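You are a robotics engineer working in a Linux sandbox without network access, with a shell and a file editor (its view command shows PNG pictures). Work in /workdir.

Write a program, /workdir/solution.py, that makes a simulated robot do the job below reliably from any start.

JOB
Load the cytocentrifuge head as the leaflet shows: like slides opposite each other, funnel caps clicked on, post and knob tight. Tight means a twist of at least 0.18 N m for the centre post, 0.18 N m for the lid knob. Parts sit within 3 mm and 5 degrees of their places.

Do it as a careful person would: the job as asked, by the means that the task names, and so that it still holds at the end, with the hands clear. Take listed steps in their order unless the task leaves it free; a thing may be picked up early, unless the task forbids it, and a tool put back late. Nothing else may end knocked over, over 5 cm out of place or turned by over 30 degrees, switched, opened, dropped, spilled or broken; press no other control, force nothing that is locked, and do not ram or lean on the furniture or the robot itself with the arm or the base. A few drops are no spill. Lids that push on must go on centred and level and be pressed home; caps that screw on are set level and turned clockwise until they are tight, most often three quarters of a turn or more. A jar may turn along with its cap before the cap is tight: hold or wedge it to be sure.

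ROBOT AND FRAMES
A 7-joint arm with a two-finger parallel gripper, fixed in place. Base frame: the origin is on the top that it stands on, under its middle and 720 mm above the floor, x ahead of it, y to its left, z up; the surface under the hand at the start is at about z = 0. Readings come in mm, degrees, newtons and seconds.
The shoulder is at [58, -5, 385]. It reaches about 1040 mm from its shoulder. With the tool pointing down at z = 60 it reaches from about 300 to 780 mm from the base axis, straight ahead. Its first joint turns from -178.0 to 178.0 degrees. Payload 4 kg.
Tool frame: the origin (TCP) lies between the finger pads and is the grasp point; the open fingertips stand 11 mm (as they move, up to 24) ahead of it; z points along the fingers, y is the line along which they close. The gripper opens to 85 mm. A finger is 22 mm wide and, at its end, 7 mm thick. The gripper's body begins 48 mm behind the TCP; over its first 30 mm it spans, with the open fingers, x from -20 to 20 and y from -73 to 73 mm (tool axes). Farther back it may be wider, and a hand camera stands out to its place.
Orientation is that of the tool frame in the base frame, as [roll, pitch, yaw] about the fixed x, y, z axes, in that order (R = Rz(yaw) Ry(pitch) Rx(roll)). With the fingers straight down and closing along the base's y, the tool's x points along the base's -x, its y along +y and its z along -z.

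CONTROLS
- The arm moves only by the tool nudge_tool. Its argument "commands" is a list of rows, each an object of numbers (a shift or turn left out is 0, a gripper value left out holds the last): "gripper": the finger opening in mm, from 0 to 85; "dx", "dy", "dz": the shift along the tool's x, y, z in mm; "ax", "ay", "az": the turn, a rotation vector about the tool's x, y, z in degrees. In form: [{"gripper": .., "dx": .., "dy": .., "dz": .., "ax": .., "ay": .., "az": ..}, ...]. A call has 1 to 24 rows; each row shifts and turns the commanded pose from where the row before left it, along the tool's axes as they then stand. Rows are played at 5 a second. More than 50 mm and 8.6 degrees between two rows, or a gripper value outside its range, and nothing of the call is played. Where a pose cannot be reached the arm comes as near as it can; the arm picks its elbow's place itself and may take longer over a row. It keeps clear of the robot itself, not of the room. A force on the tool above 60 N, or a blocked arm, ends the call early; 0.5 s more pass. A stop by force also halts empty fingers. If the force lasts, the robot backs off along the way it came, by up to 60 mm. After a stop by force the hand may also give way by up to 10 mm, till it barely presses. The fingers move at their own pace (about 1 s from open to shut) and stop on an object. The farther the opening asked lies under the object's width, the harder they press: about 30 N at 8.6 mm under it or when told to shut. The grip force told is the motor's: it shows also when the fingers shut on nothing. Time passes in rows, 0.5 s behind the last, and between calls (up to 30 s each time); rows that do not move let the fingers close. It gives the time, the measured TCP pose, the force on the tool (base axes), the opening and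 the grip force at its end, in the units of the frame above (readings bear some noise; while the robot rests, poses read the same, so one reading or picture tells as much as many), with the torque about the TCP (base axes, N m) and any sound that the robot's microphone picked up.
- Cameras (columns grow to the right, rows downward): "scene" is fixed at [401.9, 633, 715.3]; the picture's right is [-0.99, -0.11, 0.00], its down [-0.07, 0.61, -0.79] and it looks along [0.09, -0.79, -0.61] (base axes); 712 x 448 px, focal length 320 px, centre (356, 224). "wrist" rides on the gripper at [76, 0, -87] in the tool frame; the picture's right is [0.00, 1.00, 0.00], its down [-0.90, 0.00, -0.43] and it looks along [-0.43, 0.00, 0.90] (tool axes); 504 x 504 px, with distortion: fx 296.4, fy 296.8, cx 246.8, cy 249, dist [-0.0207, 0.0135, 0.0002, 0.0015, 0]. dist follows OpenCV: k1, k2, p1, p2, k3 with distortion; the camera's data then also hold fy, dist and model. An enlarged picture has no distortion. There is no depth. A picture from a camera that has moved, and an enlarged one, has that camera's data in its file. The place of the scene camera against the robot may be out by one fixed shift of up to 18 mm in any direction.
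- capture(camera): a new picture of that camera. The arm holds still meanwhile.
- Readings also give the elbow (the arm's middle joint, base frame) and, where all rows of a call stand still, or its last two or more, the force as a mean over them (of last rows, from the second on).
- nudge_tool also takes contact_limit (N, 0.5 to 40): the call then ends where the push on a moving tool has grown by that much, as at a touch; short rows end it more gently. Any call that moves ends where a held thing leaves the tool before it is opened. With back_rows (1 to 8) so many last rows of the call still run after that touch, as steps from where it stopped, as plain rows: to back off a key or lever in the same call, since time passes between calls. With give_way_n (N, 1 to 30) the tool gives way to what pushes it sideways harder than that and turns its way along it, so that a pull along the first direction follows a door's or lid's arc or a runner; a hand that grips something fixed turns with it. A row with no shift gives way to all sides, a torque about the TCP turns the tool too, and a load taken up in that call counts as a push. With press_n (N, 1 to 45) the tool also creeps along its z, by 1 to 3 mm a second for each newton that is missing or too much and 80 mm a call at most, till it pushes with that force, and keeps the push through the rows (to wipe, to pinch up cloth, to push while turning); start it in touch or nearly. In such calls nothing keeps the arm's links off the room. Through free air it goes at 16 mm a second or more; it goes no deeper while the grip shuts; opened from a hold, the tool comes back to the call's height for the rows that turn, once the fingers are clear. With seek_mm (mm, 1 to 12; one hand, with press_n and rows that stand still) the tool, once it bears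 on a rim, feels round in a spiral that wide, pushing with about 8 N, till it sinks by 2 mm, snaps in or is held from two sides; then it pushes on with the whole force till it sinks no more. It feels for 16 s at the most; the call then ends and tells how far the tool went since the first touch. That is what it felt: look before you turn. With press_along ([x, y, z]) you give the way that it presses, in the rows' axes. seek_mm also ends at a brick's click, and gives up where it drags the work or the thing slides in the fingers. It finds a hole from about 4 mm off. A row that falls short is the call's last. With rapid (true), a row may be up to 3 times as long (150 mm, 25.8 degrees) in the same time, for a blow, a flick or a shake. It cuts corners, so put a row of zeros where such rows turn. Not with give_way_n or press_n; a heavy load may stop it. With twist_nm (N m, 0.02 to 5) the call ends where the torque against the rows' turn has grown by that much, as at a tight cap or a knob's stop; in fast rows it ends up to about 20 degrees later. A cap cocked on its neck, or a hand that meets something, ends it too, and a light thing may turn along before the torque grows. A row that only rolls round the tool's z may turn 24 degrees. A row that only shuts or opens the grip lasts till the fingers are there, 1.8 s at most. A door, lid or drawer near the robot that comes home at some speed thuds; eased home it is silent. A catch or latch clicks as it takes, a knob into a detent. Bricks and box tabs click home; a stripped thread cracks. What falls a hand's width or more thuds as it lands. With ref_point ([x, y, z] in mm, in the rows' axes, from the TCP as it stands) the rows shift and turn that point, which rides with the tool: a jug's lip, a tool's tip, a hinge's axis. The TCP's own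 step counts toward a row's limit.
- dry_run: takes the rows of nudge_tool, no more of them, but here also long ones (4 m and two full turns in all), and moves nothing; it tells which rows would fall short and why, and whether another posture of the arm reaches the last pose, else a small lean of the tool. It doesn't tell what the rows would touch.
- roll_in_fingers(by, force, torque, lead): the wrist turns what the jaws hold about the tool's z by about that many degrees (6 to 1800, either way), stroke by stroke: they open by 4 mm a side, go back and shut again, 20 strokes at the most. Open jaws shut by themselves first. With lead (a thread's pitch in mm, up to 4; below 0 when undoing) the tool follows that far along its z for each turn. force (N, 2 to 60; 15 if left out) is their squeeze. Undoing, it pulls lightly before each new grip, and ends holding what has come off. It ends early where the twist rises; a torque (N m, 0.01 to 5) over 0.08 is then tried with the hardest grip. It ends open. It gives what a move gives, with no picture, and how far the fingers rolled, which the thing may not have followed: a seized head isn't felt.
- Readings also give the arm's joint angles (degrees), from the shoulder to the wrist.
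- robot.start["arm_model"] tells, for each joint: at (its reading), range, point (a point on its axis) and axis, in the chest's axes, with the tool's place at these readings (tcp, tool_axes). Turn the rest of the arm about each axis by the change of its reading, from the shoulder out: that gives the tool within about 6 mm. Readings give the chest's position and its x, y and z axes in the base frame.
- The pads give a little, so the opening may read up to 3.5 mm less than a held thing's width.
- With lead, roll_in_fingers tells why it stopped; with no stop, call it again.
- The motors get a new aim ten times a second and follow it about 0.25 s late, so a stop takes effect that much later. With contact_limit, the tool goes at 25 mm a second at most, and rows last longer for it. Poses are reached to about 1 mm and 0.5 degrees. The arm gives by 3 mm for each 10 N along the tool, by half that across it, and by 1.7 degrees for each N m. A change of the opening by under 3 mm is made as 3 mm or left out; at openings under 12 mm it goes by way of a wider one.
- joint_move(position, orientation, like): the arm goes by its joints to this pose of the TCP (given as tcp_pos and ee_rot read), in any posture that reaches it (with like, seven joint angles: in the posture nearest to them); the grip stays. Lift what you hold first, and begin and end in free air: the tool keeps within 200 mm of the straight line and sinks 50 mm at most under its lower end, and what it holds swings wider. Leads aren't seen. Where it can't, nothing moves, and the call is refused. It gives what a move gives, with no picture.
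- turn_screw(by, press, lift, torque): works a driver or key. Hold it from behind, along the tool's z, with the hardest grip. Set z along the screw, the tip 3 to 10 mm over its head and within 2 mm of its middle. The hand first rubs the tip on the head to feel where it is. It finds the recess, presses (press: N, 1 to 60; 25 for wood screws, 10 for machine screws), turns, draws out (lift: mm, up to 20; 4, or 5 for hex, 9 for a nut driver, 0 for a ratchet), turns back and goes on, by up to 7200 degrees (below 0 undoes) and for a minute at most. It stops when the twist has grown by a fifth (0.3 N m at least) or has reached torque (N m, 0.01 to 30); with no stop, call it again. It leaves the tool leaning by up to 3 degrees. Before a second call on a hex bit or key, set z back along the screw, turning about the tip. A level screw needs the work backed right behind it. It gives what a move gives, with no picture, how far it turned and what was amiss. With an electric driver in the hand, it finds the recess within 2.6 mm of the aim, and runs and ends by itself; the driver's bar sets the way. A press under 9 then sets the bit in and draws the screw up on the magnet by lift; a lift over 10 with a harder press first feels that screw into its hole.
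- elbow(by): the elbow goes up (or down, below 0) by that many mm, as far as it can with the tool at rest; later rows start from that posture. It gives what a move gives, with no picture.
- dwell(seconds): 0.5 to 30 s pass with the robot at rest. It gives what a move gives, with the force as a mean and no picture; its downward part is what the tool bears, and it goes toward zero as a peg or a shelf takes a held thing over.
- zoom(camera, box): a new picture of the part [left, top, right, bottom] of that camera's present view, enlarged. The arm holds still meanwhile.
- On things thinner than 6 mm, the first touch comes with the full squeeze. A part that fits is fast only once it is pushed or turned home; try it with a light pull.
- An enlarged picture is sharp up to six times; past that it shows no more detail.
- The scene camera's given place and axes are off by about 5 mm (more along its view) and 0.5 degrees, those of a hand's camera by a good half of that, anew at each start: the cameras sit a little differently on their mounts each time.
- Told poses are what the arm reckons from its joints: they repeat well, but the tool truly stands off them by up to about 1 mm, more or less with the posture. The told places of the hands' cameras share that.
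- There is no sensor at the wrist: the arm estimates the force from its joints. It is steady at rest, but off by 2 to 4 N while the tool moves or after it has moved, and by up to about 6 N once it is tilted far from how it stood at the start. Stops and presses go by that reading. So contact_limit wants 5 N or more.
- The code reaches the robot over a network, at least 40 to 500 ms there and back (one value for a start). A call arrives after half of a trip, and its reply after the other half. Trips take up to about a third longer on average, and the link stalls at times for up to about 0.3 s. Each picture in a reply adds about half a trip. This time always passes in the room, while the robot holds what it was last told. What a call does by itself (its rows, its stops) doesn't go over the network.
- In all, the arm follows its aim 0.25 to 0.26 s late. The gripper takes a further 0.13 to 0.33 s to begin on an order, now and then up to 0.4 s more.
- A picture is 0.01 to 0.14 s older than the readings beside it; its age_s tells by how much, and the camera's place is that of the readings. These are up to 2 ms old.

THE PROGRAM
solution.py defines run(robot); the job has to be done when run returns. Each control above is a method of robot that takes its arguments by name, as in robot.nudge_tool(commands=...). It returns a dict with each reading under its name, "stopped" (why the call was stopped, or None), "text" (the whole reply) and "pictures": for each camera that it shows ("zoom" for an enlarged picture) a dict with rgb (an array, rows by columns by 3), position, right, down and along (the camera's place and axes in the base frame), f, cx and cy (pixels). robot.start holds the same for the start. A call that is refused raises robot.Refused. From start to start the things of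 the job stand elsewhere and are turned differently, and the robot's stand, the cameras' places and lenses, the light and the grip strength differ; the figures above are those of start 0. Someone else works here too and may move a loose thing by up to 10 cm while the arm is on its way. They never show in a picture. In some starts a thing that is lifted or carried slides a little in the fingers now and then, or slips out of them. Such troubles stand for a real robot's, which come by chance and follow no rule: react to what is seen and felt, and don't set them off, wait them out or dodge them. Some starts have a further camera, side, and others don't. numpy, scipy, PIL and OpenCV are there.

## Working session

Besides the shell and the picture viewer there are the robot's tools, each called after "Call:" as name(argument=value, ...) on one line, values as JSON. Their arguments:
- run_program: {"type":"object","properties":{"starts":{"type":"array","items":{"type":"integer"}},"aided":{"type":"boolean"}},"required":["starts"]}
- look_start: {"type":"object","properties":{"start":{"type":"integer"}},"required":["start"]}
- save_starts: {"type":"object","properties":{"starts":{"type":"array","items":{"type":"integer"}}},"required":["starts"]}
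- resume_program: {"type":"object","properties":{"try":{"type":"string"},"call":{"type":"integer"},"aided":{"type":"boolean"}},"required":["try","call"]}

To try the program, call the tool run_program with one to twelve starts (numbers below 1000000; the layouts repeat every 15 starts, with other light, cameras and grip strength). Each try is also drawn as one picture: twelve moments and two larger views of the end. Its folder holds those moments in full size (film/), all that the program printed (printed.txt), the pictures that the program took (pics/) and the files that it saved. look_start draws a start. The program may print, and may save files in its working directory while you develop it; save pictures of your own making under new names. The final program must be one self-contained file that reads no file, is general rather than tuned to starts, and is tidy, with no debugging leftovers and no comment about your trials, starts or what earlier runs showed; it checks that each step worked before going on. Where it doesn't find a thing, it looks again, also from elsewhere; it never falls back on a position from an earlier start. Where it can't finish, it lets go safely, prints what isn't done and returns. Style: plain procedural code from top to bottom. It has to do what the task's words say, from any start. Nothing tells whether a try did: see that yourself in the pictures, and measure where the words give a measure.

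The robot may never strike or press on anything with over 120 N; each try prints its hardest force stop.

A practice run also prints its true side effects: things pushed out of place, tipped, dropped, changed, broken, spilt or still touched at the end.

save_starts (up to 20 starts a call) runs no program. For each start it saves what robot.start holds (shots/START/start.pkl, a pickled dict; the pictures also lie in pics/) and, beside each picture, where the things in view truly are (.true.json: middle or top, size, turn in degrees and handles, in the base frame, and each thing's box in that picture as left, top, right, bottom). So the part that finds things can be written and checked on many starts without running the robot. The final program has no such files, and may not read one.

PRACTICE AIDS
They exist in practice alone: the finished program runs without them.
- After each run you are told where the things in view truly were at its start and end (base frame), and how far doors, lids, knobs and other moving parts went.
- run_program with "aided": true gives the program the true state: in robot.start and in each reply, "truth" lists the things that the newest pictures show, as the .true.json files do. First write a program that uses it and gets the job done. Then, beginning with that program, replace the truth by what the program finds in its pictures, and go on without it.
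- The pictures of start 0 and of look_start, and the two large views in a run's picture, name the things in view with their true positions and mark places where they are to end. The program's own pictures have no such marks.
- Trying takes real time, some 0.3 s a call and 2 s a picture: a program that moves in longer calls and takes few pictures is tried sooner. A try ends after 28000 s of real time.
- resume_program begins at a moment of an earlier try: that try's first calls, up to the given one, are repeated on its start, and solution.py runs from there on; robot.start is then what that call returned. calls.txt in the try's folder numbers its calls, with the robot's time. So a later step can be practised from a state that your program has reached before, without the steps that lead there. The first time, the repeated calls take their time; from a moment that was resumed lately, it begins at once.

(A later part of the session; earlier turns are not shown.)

View /workdir/v/a.png

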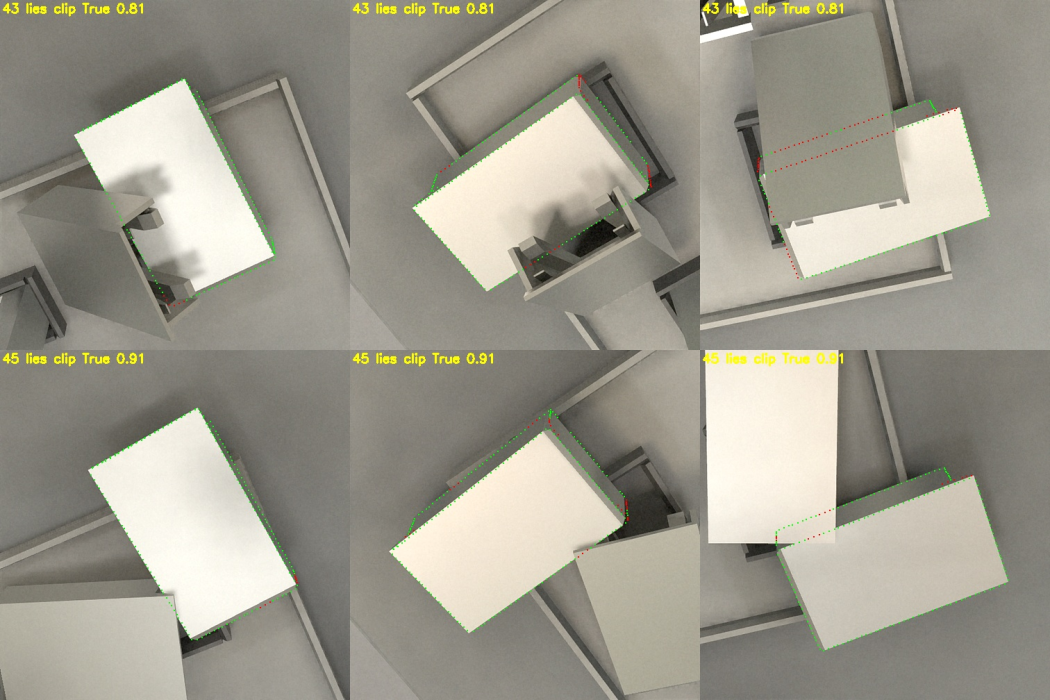

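```bash
cd /workdir && ls && wc -l src/*.py && cat src/h_fallen.py
```

```text
__pycache__
build.sh
dev.py
devv.py
draft_right.py
edit.py
exp1.py
exp2.py
exp3.py
exp4.py
exp5.py
exp6.py
exp7.py
fs.py
fs2.py
knobviews.pkl
lib0.py
lint.py
lying1.pkl
lying2.pkl
mont.py
o1.txt
o2.txt
old_dev_motion.py
pfit.py
pics
runs
shots
solution.py
src
src_v1
src_v2
src_v3
src_v4
src_v5
src_v6
start0
t1.py
t10.py
t11.py
t12.py
t13.py
t14.py
t15.py
t16.py
t16b.py
t17.py
t18.py
t19.py
t2.py
t20.py
t21.py
t22.py
t23.py
t24.py
t25.py
t26.py
t27.py
t28.py
t29.py
t3.py
t30.py
t31.py
t32.py
t33.py
t34.py
t35.py
t36.py
t37.py
t38.py
t39.py
t4.py
t40.py
t41.py
t42.py
t43.py
t44.py
t45.py
t46.py
t47.py
t48.py
t5.py
t6.py
t7.py
t8.py
t9.py
tools.py
v
x1.py
x2.py
   81 src/a_head.py
  134 src/b_shapes.py
  207 src/c_vision.py
  224 src/d_motion.py
  177 src/e_finding.py
  106 src/f_planning.py
  351 src/g_handling.py
  318 src/h_fallen.py
  172 src/i_job.py
   18 src/j_run.py
 1788 total


# ---------------------------------------------------------------- finding a part that has fallen

LIES_THERE = 0.66


def fallen_things():
    return [thing for thing in world.things if thing.fallen]


def home_of(name):
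    for thing in world.things:
        if thing.kind.name == name:
            return thing.home
    raise Trouble(f"the {name} is not to be found")


def scenery():
    """The holders on the trays, and the room behind the trays where the leaflet stands: shapes and their poses."""
    plate, lid = home_of("plate"), home_of("lid")
    row = upright((plate + lid)[:3, 3] * (0.5, 0.5, 0), bearing((lid - plate)[:3, 3]))
    row = row @ upright((0, 0, 0), 180 * ((inverse(row) @ home_of("slide"))[1, 3] > 0))
    return [(LEAFLET, row)] + [(t.kind.holder, t.home) for t in world.things
                               if t.kind.holder and apart(t.home, plate) > 60]


def middle_of(of_kind):
    return (of_kind.points.min(0) + of_kind.points.max(0)) / 2


def attitude(yaw, tilt, spin):
    return turn([0, 0, yaw]) @ turn([tilt, 0, 0]) @ turn([0, 0, spin])


def attitudes(of_kind, tilts):
    for tilt in tilts:
        lies = tilt % 180 > 0
        for spin in range(0, 360, 45) if of_kind.period and lies else (0,):
            for yaw in range(0, 360, 15) if of_kind.period or lies else (0,):
                yield attitude(yaw, tilt, spin)


def strange_edges(of_kind, view, place):
    """A view of a place with only those sharp edges that no known thing explains, near the kind's colour."""
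    scale = view.focal / np.linalg.norm(view.camera[:3, 3] - place)
    smooth = cv2.GaussianBlur(view.image, (0, 0), 1.0)
    sharp = cv2.Canny(smooth, 0.12 * np.median(smooth), 0.24 * np.median(smooth), L2gradient=True)
    for thing in (thing for thing in world.things if not thing.fallen):
        pieces = project(view, apply(thing.frame, outline(thing.kind.model, thing.frame, view)))
        cv2.polylines(sharp, pieces.round().astype(np.int32), False, 0, round(2 + 2 * scale))
    if of_kind.hues:
        coloured = sum(hue_mask(smooth, hue) for hue in of_kind.hues).astype(np.float32)
        sharp *= cv2.blur(coloured, (9, 9)) > 0.15
    blur = 2 * scale
    field = 2.5 * blur * cv2.GaussianBlur(edge_field(view, 0) * np.float32(sharp[..., None] > 0), (0, 0), blur)
    strength = np.linalg.norm(field, axis=-1)
    near = cv2.blur(strength.clip(0, 1), (int(of_kind.radius * 3 * scale),) * 2)
    return SimpleNamespace(**{**vars(view), "fields": {0: field / np.maximum(1, strength)[..., None]}},
                           scale=scale, near=near)


def lying_guesses(of_kind, views, spots, tilts):
    """For each attitude, the pose with its middle on one of the spots that the views bear out best; the best first."""
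    views = [strange_edges(of_kind, view, spots.mean(0)) for view in views]
    for view in views:
        columns, rows = project(view, spots).round().astype(int).clip(0, len(view.near) - 1).T
        spots = spots[view.near[rows, columns] > 0.06]
    guesses = []
    for rot in attitudes(of_kind, tilts) if len(spots) else ():
        places, rots = spots - rot @ middle_of(of_kind), np.broadcast_to(rot, (len(spots), 3, 3))
        outlines = [outline(of_kind.model, pose(places.mean(0), rot), view, 9 * view.scale, 2) for view in views]
        score = sum(agreement(view, pieces, rots, places, 0) for view, pieces in zip(views, outlines))
        guesses.append((score.max() / (25 + sum(map(len, outlines))), pose(places[score.argmax()], rot)))
    return sorted(guesses, key=lambda guess: -guess[0])


def spots_around(place, radius, heights):
    steps = np.arange(-radius, radius + 1, 3.5)
    return np.array([(x, y, z) for x in steps for y in steps for z in heights if math.hypot(x, y) <= radius]) + place


def resting_spots(of_kind, place, radius):
    """Where the middle of a fallen part may be: on the bench or on top of a known thing."""
    spots = spots_around(place * (1, 1, 0), radius, range(10, 150, 10))
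    top = np.full(len(spots), TRAY_TOP)
    for thing in (thing for thing in world.things if not thing.fallen):
        beside = np.linalg.norm(spots[:, :2] - thing.frame[:2, 3], axis=1) < thing.kind.radius + 15
        top = np.maximum(top, beside * (thing.frame[2, 3] + thing.kind.height))
    return spots[spots[:, 2] < top + max(of_kind.height / 2, of_kind.radius)]


def close_views(thing, place):
    """Views of a place from three sides, from as near as the room allows."""
    obstacles, the_hand = obstacles_near(pose(place), thing, scenery()), hand_at(85)
    radius, views = thing.kind.radius / 2 + thing.kind.height / 2 + 12, []
    for side in (0, -100, 100):
        for distance in (260, 320, 380, 440):
            tool = camera_over(place, azimuth(pose(place)) + side, distance, 22)
            if all(clearance(tool @ upright((0, 0, 0), a), the_hand, obstacles) > 12 for a in range(0, 360, 90)):
                break
        head_for(tool, opening=85)
        views.append(look(shape(rings=[(0, 0, 0, radius)]), pose(place), 0))
    return views


def lies_at(thing, place):
    """Looks closely whether a thing lies with its middle at a place; if so, it gets its pose."""
    k = thing.kind
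    views = close_views(thing, place)

    def rated(guess, span):
        thing.frame = guess
        frame, share = measure(thing, views, span, pivot=middle_of(k))
        pieces = sum(len(outline(k.model, frame, view)) for view in views)
        return share * pieces / (pieces + 12), frame

    before = thing.frame
    guesses = lying_guesses(k, views, spots_around(place, 14, range(-12, 13, 4)), range(0, 181, 45))
    fits = sorted((rated(guess, (5, 5, 5, 20, 20, 25)) for _, guess in guesses[:12]), key=lambda result: -result[0])
    share, frame = max((rated(guess, (2, 2, 2, 6, 6, 8)) for _, guess in fits[:4]), key=lambda result: result[0],
                       default=(0, before))
    thing.frame = frame if share > LIES_THERE else before
    return share > LIES_THERE


def find_fallen(thing):
    """Searches the bench for a thing, patch by patch outward from where it was last."""
    k = thing.kind
    last = pose(apply(thing.frame, middle_of(k)) * (1, 1, 0))
    patches = [shifted(last, 180 * (i * heading(0) + j * heading(60))) for i in range(-5, 6) for j in range(-5, 6)]
    for patch in sorted(patches, key=lambda patch: apart(patch, last)):
        if patch[0, 3] < NEAREST or not could_stand(patch, ()) or apart(patch, world.bowl.frame) > AROUND_HEAD:
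            continue
        tried = []
        spots = resting_spots(k, patch[:3, 3], 110)
        for _, guess in lying_guesses(k, sum(views_around(patch), []), spots, (0, 90, 180)):
            place = apply(guess, middle_of(k))
            if len(tried) < 3 and all(np.linalg.norm((place - other)[:2]) > 20 for other in tried):
                tried.append(place)
                if lies_at(thing, place):
                    return
    raise Trouble(f"the fallen {k.name} is not to be found")


# ---------------------------------------------------------------- standing a fallen part up again
# The hand can lean about 45 degrees either way, so one grasp turns a part by a right angle. Where that
# is not enough, the part is laid down in between on the tray, where the plate stood.

def ways_to_lie(of_kind):
    """The attitudes (tilt, spin) in which a part can be laid down, each with the one that it then settles in."""
    if of_kind.name == "funnel":
        return [way for s in (-1, 1) for way in (((90, 100 * s), (81, 62 * s)), ((90, 152 * s), (90, 180)))]
    return [((90, spin), (90, spin)) for spin in range(0, 360, 90 if of_kind.period else 180)]


def jaw_lines(of_kind):
    """Where the jaws can meet a part: a point on it, the turn that brings y onto their line, and the width."""
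    if of_kind.name == "funnel":
        return ([((x, CUP_Y, 40), turn([90, 0, 0]), 51.5) for x in (-4, 4)]
                + [((0, CUP_Y, 63), turn([0, 0, flat]), 21) for flat in (22.5, 67.5, 112.5, 157.5)])
    if of_kind.name == "clip":
        return [((0, 0, 29), turn([0, 0, 90]), 34), ((0, 0, 29), np.eye(3), 16)]
    heights = (3, 8) if of_kind.name == "cap" else (of_kind.tip + 5,)
    return [((0, 0, height), turn([0, 0, 90]), of_kind.width) for height in heights]


def pinches(of_kind):
    """The sure ways to hold a part from any side, each with the tool's pose in the part's frame."""
    found = []
    for point, jaws, width in jaw_lines(of_kind):
        for spin, aside, depth in itertools.product(range(0, 360, 15), (-5, 0, 5), (3, 6, 9)):
            tool = pose(point, jaws @ turn([0, spin, 0])) @ pose((aside, 0, depth - fingertip(width)))
            if clearance(tool, hand_at(width + RELEASE), of_kind) > 1.2:
                found += [SimpleNamespace(tool=tool @ upright((0, 0, 0), flip), width=width, opening=width + RELEASE,
                                          flaw=abs(aside) - 2 * depth) for flip in (0, 180)]
    return found


def firmness(between, tip):
    """How well jaws hold what lies between them (points in the tool's axes); under 0 if they would not.

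    They should meet it broadly, face to face, and behind the fingertips."""
    low, high = between[:, 1].min(), between[:, 1].max()
    a, b = between[between[:, 1] < low + 0.8][:, ::2], between[between[:, 1] > high - 0.8][:, ::2]
    askew = np.linalg.norm(np.maximum(a.min(0) - b.max(0), b.min(0) - a.max(0)).clip(0))
    depth = tip - max(a[:, 1].min(), b[:, 1].min())
    if not 11 < high - low < 70 or askew > 0.35 * (high - low) or depth < 2:
        return -1
    return 30 - askew + min(depth, 8) + sum(min(np.linalg.norm(np.ptp(c, axis=0)), 12) for c in (a, b))


def makeshift_pinches(thing):
    """Any ways to hold a thing from above as it lies. They will do for lifting it out of a tight place."""
    points, found = apply(thing.frame, points_of(thing.kind.model, 2)), []
    along = yaw_of(thing.frame) if abs(thing.frame[2, 2]) > 0.7 else bearing(thing.frame[:3, 2])
    for yaw, lean, rock in itertools.product(range(0, 360, 15), range(-40, 41, 10), range(-30, 31, 15)):
        rot = hand(along + yaw, lean) @ turn([rock, 0, 0])
        local = points @ rot
        low, high = local.min(0), local.max(0)
        for x, tip in itertools.product(np.linspace(low[0], high[0], 9), low[2] + np.arange(4, 30, 3)):
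            between = local[(np.abs(local[:, 0] - x) < 11) & (local[:, 2] < tip)]
            firm = firmness(between, tip) if len(between) else -1
            if firm > 0:
                width = round(np.ptp(between[:, 1]))
                tool = pose(rot @ (x, between[:, 1].min() + width / 2, tip - fingertip(width)), rot)
                found.append(SimpleNamespace(tool=inverse(thing.frame) @ tool, width=width, opening=width + 6,
                                             flaw=abs(x - local[:, 0].mean()) / 2 + width / 8 - firm))
    return found


def usable(all_pinches, thing, frame):
    """What counts against each pinch that the hand can take on a thing at a pose, by the pinch's number."""
    obstacles = obstacles_near(frame, thing, scenery())
    floor = min(apply(frame, thing.kind.points)[:, 2].min(), TRAY_TOP)
    costs = {}
    for number, pinch in enumerate(all_pinches):
        tool, the_hand = frame @ pinch.tool, hand_at(pinch.opening)
        if tool[2, 2] > -0.45 or not all(map(in_reach, (tool, backed_off(tool, 30), shifted(tool, 35 * UP)))):
            continue
        if (apply(tool, the_hand.points)[:, 2] - np.clip(-the_hand.points[:, 2] / 6, 1.5, 8)).min() > floor:
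            room = clearance(tool, the_hand, obstacles)
            if room > 0.5 and all(clearance(backed_off(tool, back), the_hand, obstacles) > 0.5 for back in (25, 55)):
                costs[number] = (pinch.flaw + 40 * tool[2, 2] - 5 * min(room, 3)
                                 + roll_of(tool) / 20 + 30 * (roll_of(tool) > 140))
    return costs


def over_tray(of_kind, rot, gap):
    """The pose of a part in some attitude with a gap under it, over a free spot of the tray."""
    place = home_of("lid" if of_kind.name == "lid" else "plate")[:3, 3] - rot @ middle_of(of_kind)
    return pose((*place[:2], TRAY_TOP + gap - (of_kind.points @ rot[2]).min()), rot)


def standing_places(thing):
    """Where a thing will stand when it is let go. A cap drops onto its rim even from a slant."""
    k = thing.kind
    if k.name in ("funnel", "slide"):
        others = [other for other in things_of(k.name, False) if other is not thing]
        return [other.home for other in world.things if other.kind is k and not overlaps(other.home, others)]
    tilts = (-30, 0, 30) if k.name == "cap" else (0,)
    return [over_tray(k, attitude(yaw, tilt, 0), 3) for yaw in range(0, 360, 30) for tilt in tilts]


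def cheapest_step(all_pinches, starts, goals):
    """The best (pose, pinch, goal) for poses and goals that come with their usable pinches, or None."""
    steps = [(costs[n] + others[n], frame, all_pinches[n], goal)
             for frame, costs in starts for goal, others in goals for n in costs.keys() & others.keys()]
    return min(steps, key=lambda step: step[0])[1:] if steps else None


def righting_step(thing):
    """The first step on the shortest way to stand a thing up with sure pinches, or None."""
    k, all_pinches, rests = thing.kind, pinches(thing.kind), []
    starts = [thing.frame @ upright((0, 0, 0), spin) for spin in range(0, 360, k.period or 15)]
    starts = [(frame, usable(all_pinches, thing, frame)) for frame in starts]
    goals = [(frame, usable(all_pinches, thing, frame)) for frame in standing_places(thing)]
    for _ in range(4):
        step = cheapest_step(all_pinches, starts, goals)
        if step:
            return step
        for yaw, (laid, settled) in () if rests else itertools.product(range(0, 360, 30), ways_to_lie(k)):
            frames = over_tray(k, attitude(yaw, *laid), 3), over_tray(k, attitude(yaw, *settled), 0)
            rests.append((frames[0], *(usable(all_pinches, thing, frame) for frame in frames)))
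        wanted = set().union(*(costs for _, costs in goals))
        goals = [(frame, laying) for frame, laying, taking in rests if wanted & taking.keys()]
    return None


def freeing_step(thing):
    """A step that brings a thing to the free spot on the tray as it lies, or None."""
    all_pinches = makeshift_pinches(thing)
    costs = usable(all_pinches, thing, thing.frame)
    best = [all_pinches[n] for n in sorted(costs, key=costs.get)[:300]]
    best = [pinch for pinch in best if clearance(pinch.tool, hand_at(pinch.width + 3), thing.kind) > 0.5][:40]
    goals = [over_tray(thing.kind, turn([0, 0, yaw]) @ thing.frame[:3, :3], 3) for yaw in range(15, 360, 30)]
    return cheapest_step(best, [(thing.frame, usable(best, thing, thing.frame))],
                         [(goal, usable(best, thing, goal)) for goal in goals])


def regrasp(thing, frame, pinch, goal):
    """Picks a thing up with a pinch and puts it down at a goal, by sight into a holder and else by touch."""
    thing.frame, tool = frame, frame @ pinch.tool
    travel(look_pose(thing, tool), opening=pinch.opening)
    grip(thing, tool, pinch.width)
    if move(shifted(arm.aim, 35 * UP), step=7):
        let_go()
        raise Trouble(f"the {thing.kind.name} sticks where it lies")
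    if any(goal is other.home for other in world.things):
        set_down(goal)
    else:
        lay_down(goal)


def stands_free(thing):
    return thing.frame[2, 2] > 0.997 and thing.frame[2, 3] < TRAY_TOP + 2 and any(grasps(thing))


def stand_up(thing):
    """Finds a fallen part and turns it from grasp to grasp until it stands on the bench again."""
    find_fallen(thing)
    for _ in range(9):
        if stands_free(thing):
            foot = TRAY_TOP * (thing.frame[2, 3] > TRAY_TOP / 2)
            thing.frame, thing.fallen = upright((*thing.frame[:2, 3], foot), yaw_of(thing.frame)), False
            return
        step = righting_step(thing) or freeing_step(thing)
        if step is None:
            raise Trouble(f"the fallen {thing.kind.name} cannot be picked up where it lies")
        try:
            regrasp(thing, *step)
        except Trouble as trouble:
            print(trouble)
            if arm.part is not None:
                lay_down(step[0])
        if not lies_at(thing, apply(thing.frame, middle_of(thing.kind))):
            find_fallen(thing)
    raise Trouble(f"the fallen {thing.kind.name} could not be stood up")
```

```bash
cd /workdir && cat src/a_head.py src/d_motion.py
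```

```text
"""Loads the cytocentrifuge head in the leaflet's order: carrier plate, centre post, clips, slides,
funnels, caps, lid, knob.

Each part is found by matching an edge model to pictures of the hand camera, is measured again in
the fingers, and is lowered into its measured seat with a limit on the force. Lengths are in mm,
angles in degrees, and a pose is a 4 x 4 matrix.
"""
import functools
import itertools
import math
from types import SimpleNamespace

import cv2
import numpy as np
from scipy.ndimage import gaussian_filter1d
from scipy.optimize import least_squares
from scipy.spatial import ConvexHull
from scipy.spatial.transform import Rotation

UP = np.array([0.0, 0.0, 1.0])


class Trouble(Exception):
    """A step that could not be done."""


# ---------------------------------------------------------------- poses

def turn(vector):
    return Rotation.from_rotvec(np.asarray(vector, float), degrees=True).as_matrix()


def rotvec(rot):
    return Rotation.from_matrix(rot[:3, :3]).as_rotvec(degrees=True)


def pose(place=(0, 0, 0), rot=None):
    result = np.eye(4)
    result[:3, 3] = place
    if rot is not None:
        result[:3, :3] = rot[:3, :3]
    return result


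def upright(place, yaw=0.0):
    return pose(place, turn([0, 0, yaw]))


def shifted(frame, by):
    return pose(frame[:3, 3] + by, frame)


def inverse(frame):
    return pose(-frame[:3, :3].T @ frame[:3, 3], frame[:3, :3].T)


def apply(frame, points):
    return np.asarray(points, float) @ frame[:3, :3].T + frame[:3, 3]


def heading(yaw):
    return np.array([math.cos(math.radians(yaw)), math.sin(math.radians(yaw)), 0.0])


def bearing(vector):
    return math.degrees(math.atan2(vector[1], vector[0]))


def yaw_of(frame):
    return bearing(frame[:3, 0])


def wrap(angle, period=360.0):
    return (angle + period / 2) % period - period / 2


def apart(a, b):
    """Level distance between two poses."""
    return float(np.linalg.norm(a[:2, 3] - b[:2, 3]))




# ---------------------------------------------------------------- moving the arm
# arm.tool is the measured pose of the tool and arm.aim the pose last commanded. While the fingers
# hold a part, arm.part is that thing, arm.hold its pose in the tool frame and arm.width its width there.

SHOULDER = np.array([60.0, 0.0, 385.0])
WRIST_TO_TCP = 310.0
REACH = (256.0, 724.0)
OFF_AXIS = 215.0
MOST_SWING = 68.0
CLEAR_HEIGHT = 165.0
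ROW_KEYS = ("dx", "dy", "dz", "ax", "ay", "az")
FINGERS_DOWN = np.diag([1.0, -1.0, -1.0])

arm = SimpleNamespace()


def hand(yaw, lean=0.0):
    """The tool pointing down with its camera towards yaw, the fingertips leaning towards that side."""
    return turn([0, 0, yaw]) @ FINGERS_DOWN @ turn([0, lean, 0])


def yaw_and_lean(tool):
    """Splits the tool's orientation into a yaw and a lean (a rotation vector in the tool's axes)."""
    axis = np.cross(-UP, tool[:3, 2])
    size = np.linalg.norm(axis)
    level = turn(-axis / max(size, 1e-9) * math.degrees(math.atan2(size, -tool[2, 2]))) @ tool[:3, :3]
    return yaw_of(level), rotvec(level.T @ tool[:3, :3])


def azimuth(frame):
    return bearing(frame[:3, 3] - SHOULDER)


def shoulder_to_wrist(tool):
    return tool[:3, 3] - WRIST_TO_TCP * tool[:3, 2] - SHOULDER


def stretch(tool):
    return np.linalg.norm(shoulder_to_wrist(tool))


def in_reach(tool):
    return REACH[0] <= stretch(tool) <= REACH[1] and np.linalg.norm(shoulder_to_wrist(tool)[:2]) >= OFF_AXIS


def leaned_into_reach(tool, pivot=None):
    """Leans the tool about a point (its TCP if none is given) until the wrist is within the arm's reach."""
    pivot = pose(tool[:3, 3] if pivot is None else pivot)
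    axis = np.cross(heading(azimuth(pivot)), UP)
    for _ in range(100):
        if in_reach(tool):
            break
        tool = pivot @ pose(rot=turn(axis * (0.5 if stretch(tool) > REACH[1] else -0.5))) @ inverse(pivot) @ tool
    return tool


def note(reply):
    arm.tool = pose(reply["tcp_pos"], Rotation.from_euler("xyz", reply["ee_rot"], degrees=True).as_matrix())
    arm.sweep, _, arm.swing, *_, arm.roll = reply["joint angles"]
    arm.force = np.array(reply["ft_force"])
    arm.opening = reply["opening"]
    arm.heard += str(reply.get("heard", ""))
    if arm.part is not None:
        arm.part.frame = arm.tool @ arm.hold
    return reply


def play(rows, **options):
    """Plays rows in as many calls as they need; tells why they stopped, if they did."""
    for first in range(0, len(rows), 24):
        stopped = note(arm.robot.nudge_tool(commands=rows[first:first + 24], **options))["stopped"]
        if stopped:
            arm.aim, arm.aim_known = arm.tool, False
        if arm.part is not None and arm.opening < arm.width - 5.5:
            thing, arm.part = arm.part, None
            thing.placed, thing.fallen = False, True
            raise Trouble(f"the {thing.kind.name} has slipped out of the fingers")
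        if stopped:
            return stopped
    return None


def rows_through(poses, step):
    rows, last = [], arm.aim
    for goal in poses:
        shift, spin = goal[:3, 3] - last[:3, 3], rotvec(inverse(last) @ goal)
        count = max(1, math.ceil(max(np.linalg.norm(shift) / step, np.linalg.norm(spin) / 8.3)))
        for i in range(count):
            local = (last[:3, :3] @ turn(spin * i / count)).T @ shift
            rows.append(dict(zip(ROW_KEYS, (np.concatenate([local, spin]) / count).tolist())))
        last = goal
    return rows


def move(*poses, step=45, opening=None, **options):
    """Goes through poses in free air and comes to rest; tells why it stopped, if it did."""
    rows = rows_through(poses, step) + [{"dz": 0.0}] * 2
    if opening is not None:
        rows[0]["gripper"] = float(opening)
    stopped = play(rows, **options)
    if stopped:
        return stopped
    error = inverse(poses[-1]) @ arm.tool
    if np.linalg.norm(error[:3, 3]) > 5 or np.linalg.norm(rotvec(error)) > 3:
        arm.aim, arm.aim_known = arm.tool, False
        return "fell short"
    trust = 0.4 if arm.aim_known else 1.0
    arm.aim, arm.aim_known = poses[-1] @ pose(error[:3, 3] * trust, turn(rotvec(error) * trust)), True
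    return None


def set_fingers(opening):
    play([{"gripper": float(opening)}, {"dz": 0.0}, {"dz": 0.0}])


def row_length():
    return 45 if arm.part is None else 30


def route(goal, other_way):
    """Poses that lead up, across and down to a goal. The hand turns the way that its last joint allows."""
    (yaw0, lean0), (yaw1, lean1) = yaw_and_lean(arm.aim), yaw_and_lean(goal)
    roll0 = arm.roll + wrap(yaw0 - azimuth(arm.aim) - arm.roll)
    roll1 = wrap(yaw1 - azimuth(goal))
    if other_way:
        roll1 -= math.copysign(360, roll1)
    yaw0, yaw1 = azimuth(arm.aim) + roll0, azimuth(goal) + roll1
    below = 25 if arm.part is None else np.linalg.norm(arm.hold[:3, 3]) + 5
    start, end = arm.aim[:3, 3].copy(), goal[:3, 3].copy()
    start[2] = end[2] = max(start[2], end[2], CLEAR_HEIGHT + below)
    way, spin, tip = end - start, yaw1 - yaw0, lean1 - lean0
    count = math.ceil(max(np.linalg.norm(way) / row_length(), (abs(spin) + np.linalg.norm(tip)) / 8, 1))
    return [leaned_into_reach(pose(start + way * u, hand(yaw0 + spin * u) @ turn(lean0 + tip * u)))
            for u in np.linspace(0, 1, count + 1)] + [goal]


def unwind():
    """Brings an arm that reaches backwards over its shoulder to face the work again, high over the bench."""
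    move(leaned_into_reach(shifted(arm.aim, max(0, 420 - arm.aim[2, 3]) * UP)), step=row_length())
    note(arm.robot.joint_move(position=[500, 0, 420], orientation=[180, 0, 0], like=[0, 20, 0, 80, 0, 80, 0]))
    arm.aim, arm.aim_known = arm.tool, False


def head_for(goal, opening=None):
    """Goes to a goal over the things and keeps the elbow up; tells why it did not get there, if so."""
    stopped = None
    for _ in range(4):
        if abs(arm.sweep) > 140:
            unwind()
        if abs(arm.swing) > MOST_SWING or "blocked" in str(stopped):
            note(arm.robot.elbow(by=200))
        stopped = move(*route(goal, stopped and abs(arm.roll) > 172), step=row_length(), opening=opening)
        if not stopped or "force" in stopped:
            break
    return stopped


def travel(goal, opening=None):
    stopped = head_for(goal, opening)
    if stopped:
        raise Trouble(f"the arm did not get to {goal[:3, 3].round()}: {stopped}")


# ---------------------------------------------------------------- the hand camera

def camera_pose(picture):
    axes = np.column_stack([picture["right"], picture["down"], picture["along"]])
    return pose(picture["position"], Rotation.from_matrix(axes).as_matrix())


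def begin(robot):
    arm.robot, arm.part, arm.hold, arm.heard = robot, None, None, ""
    note(robot.start)
    arm.aim, arm.aim_known = arm.tool, True
    picture = robot.start["pictures"]["wrist"]
    arm.mount = inverse(arm.tool) @ camera_pose(picture)
    arm.mount_error = np.eye(4)
    arm.lens = SimpleNamespace(focal=picture["f"], centre=np.array([picture["cx"], picture["cy"]]),
                               size=np.array(picture["rgb"].shape[1::-1]))


def enlarge(left, top, side):
    """A view of a square part of the hand camera's picture."""
    picture = arm.robot.zoom(camera="wrist", box=[left, top, left + side, top + side])["pictures"]["zoom"]
    told = camera_pose(picture)
    return SimpleNamespace(image=np.array(picture["rgb"], np.uint8), told=told, camera=told @ arm.mount_error,
                           focal=picture["f"], centre=np.array([picture["cx"], picture["cy"]]) - 0.5,
                           solids=moved_solids(hand_shape(arm.opening).solids, arm.tool), fields={})


def look(model, frame, margin):
    """A view that just holds a shape at a pose, with a margin round it. It is at least 100 mm wide."""
    points = points_of(model)
    whole = SimpleNamespace(camera=arm.tool @ arm.mount @ arm.mount_error, **vars(arm.lens))
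    pixels = project(whole, apply(frame, points)).clip(0, whole.size)
    scale = whole.focal / np.linalg.norm(whole.camera[:3, 3] - apply(frame, np.mean(points, 0)))
    wanted = max(np.ptp(pixels, axis=0).max() + 2 * margin * scale, 100 * scale)
    side = int(np.clip(wanted, whole.size.min() / 5, whole.size.min() - 8))
    left, top = ((pixels.min(0) + pixels.max(0) - side) / 2).clip(0, whole.size - side)
    return enlarge(int(left), int(top), side)


def camera_over(point, yaw, distance, slant=0.0):
    """The tool pose that puts the camera at a distance over a point, slanting towards the side of yaw."""
    eye = point + distance * (UP * math.cos(math.radians(slant)) + heading(yaw) * math.sin(math.radians(slant)))
    return leaned_into_reach(pose(eye - hand(yaw) @ arm.mount[:3, 3], hand(yaw)), point)


SURVEYS = (((660, 22, (-32, 0, 32)), (430, 8, (48, 0, -48)), (330, -20, (-45, 5, 55))),
           ((400, -10, (70, 25, -22, -70)), (580, 12, (-50, -17, 17, 50)), (720, 28, (18, -18))))


def survey(round_):
    """Views of the whole work space from above; each round takes them from other places."""
    views = []
    side = int(0.62 * arm.lens.size.min())
    for radius, lean, bearings in SURVEYS[round_]:
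        for towards in bearings:
            place = SHOULDER * (1, 1, 0) + radius * heading(towards) + 335 * UP
            head_for(leaned_into_reach(pose(place, hand(towards, lean))))
            views += [enlarge(left, 0, side) for left in (0, int(arm.lens.size[0]) - side)]
    return views
```

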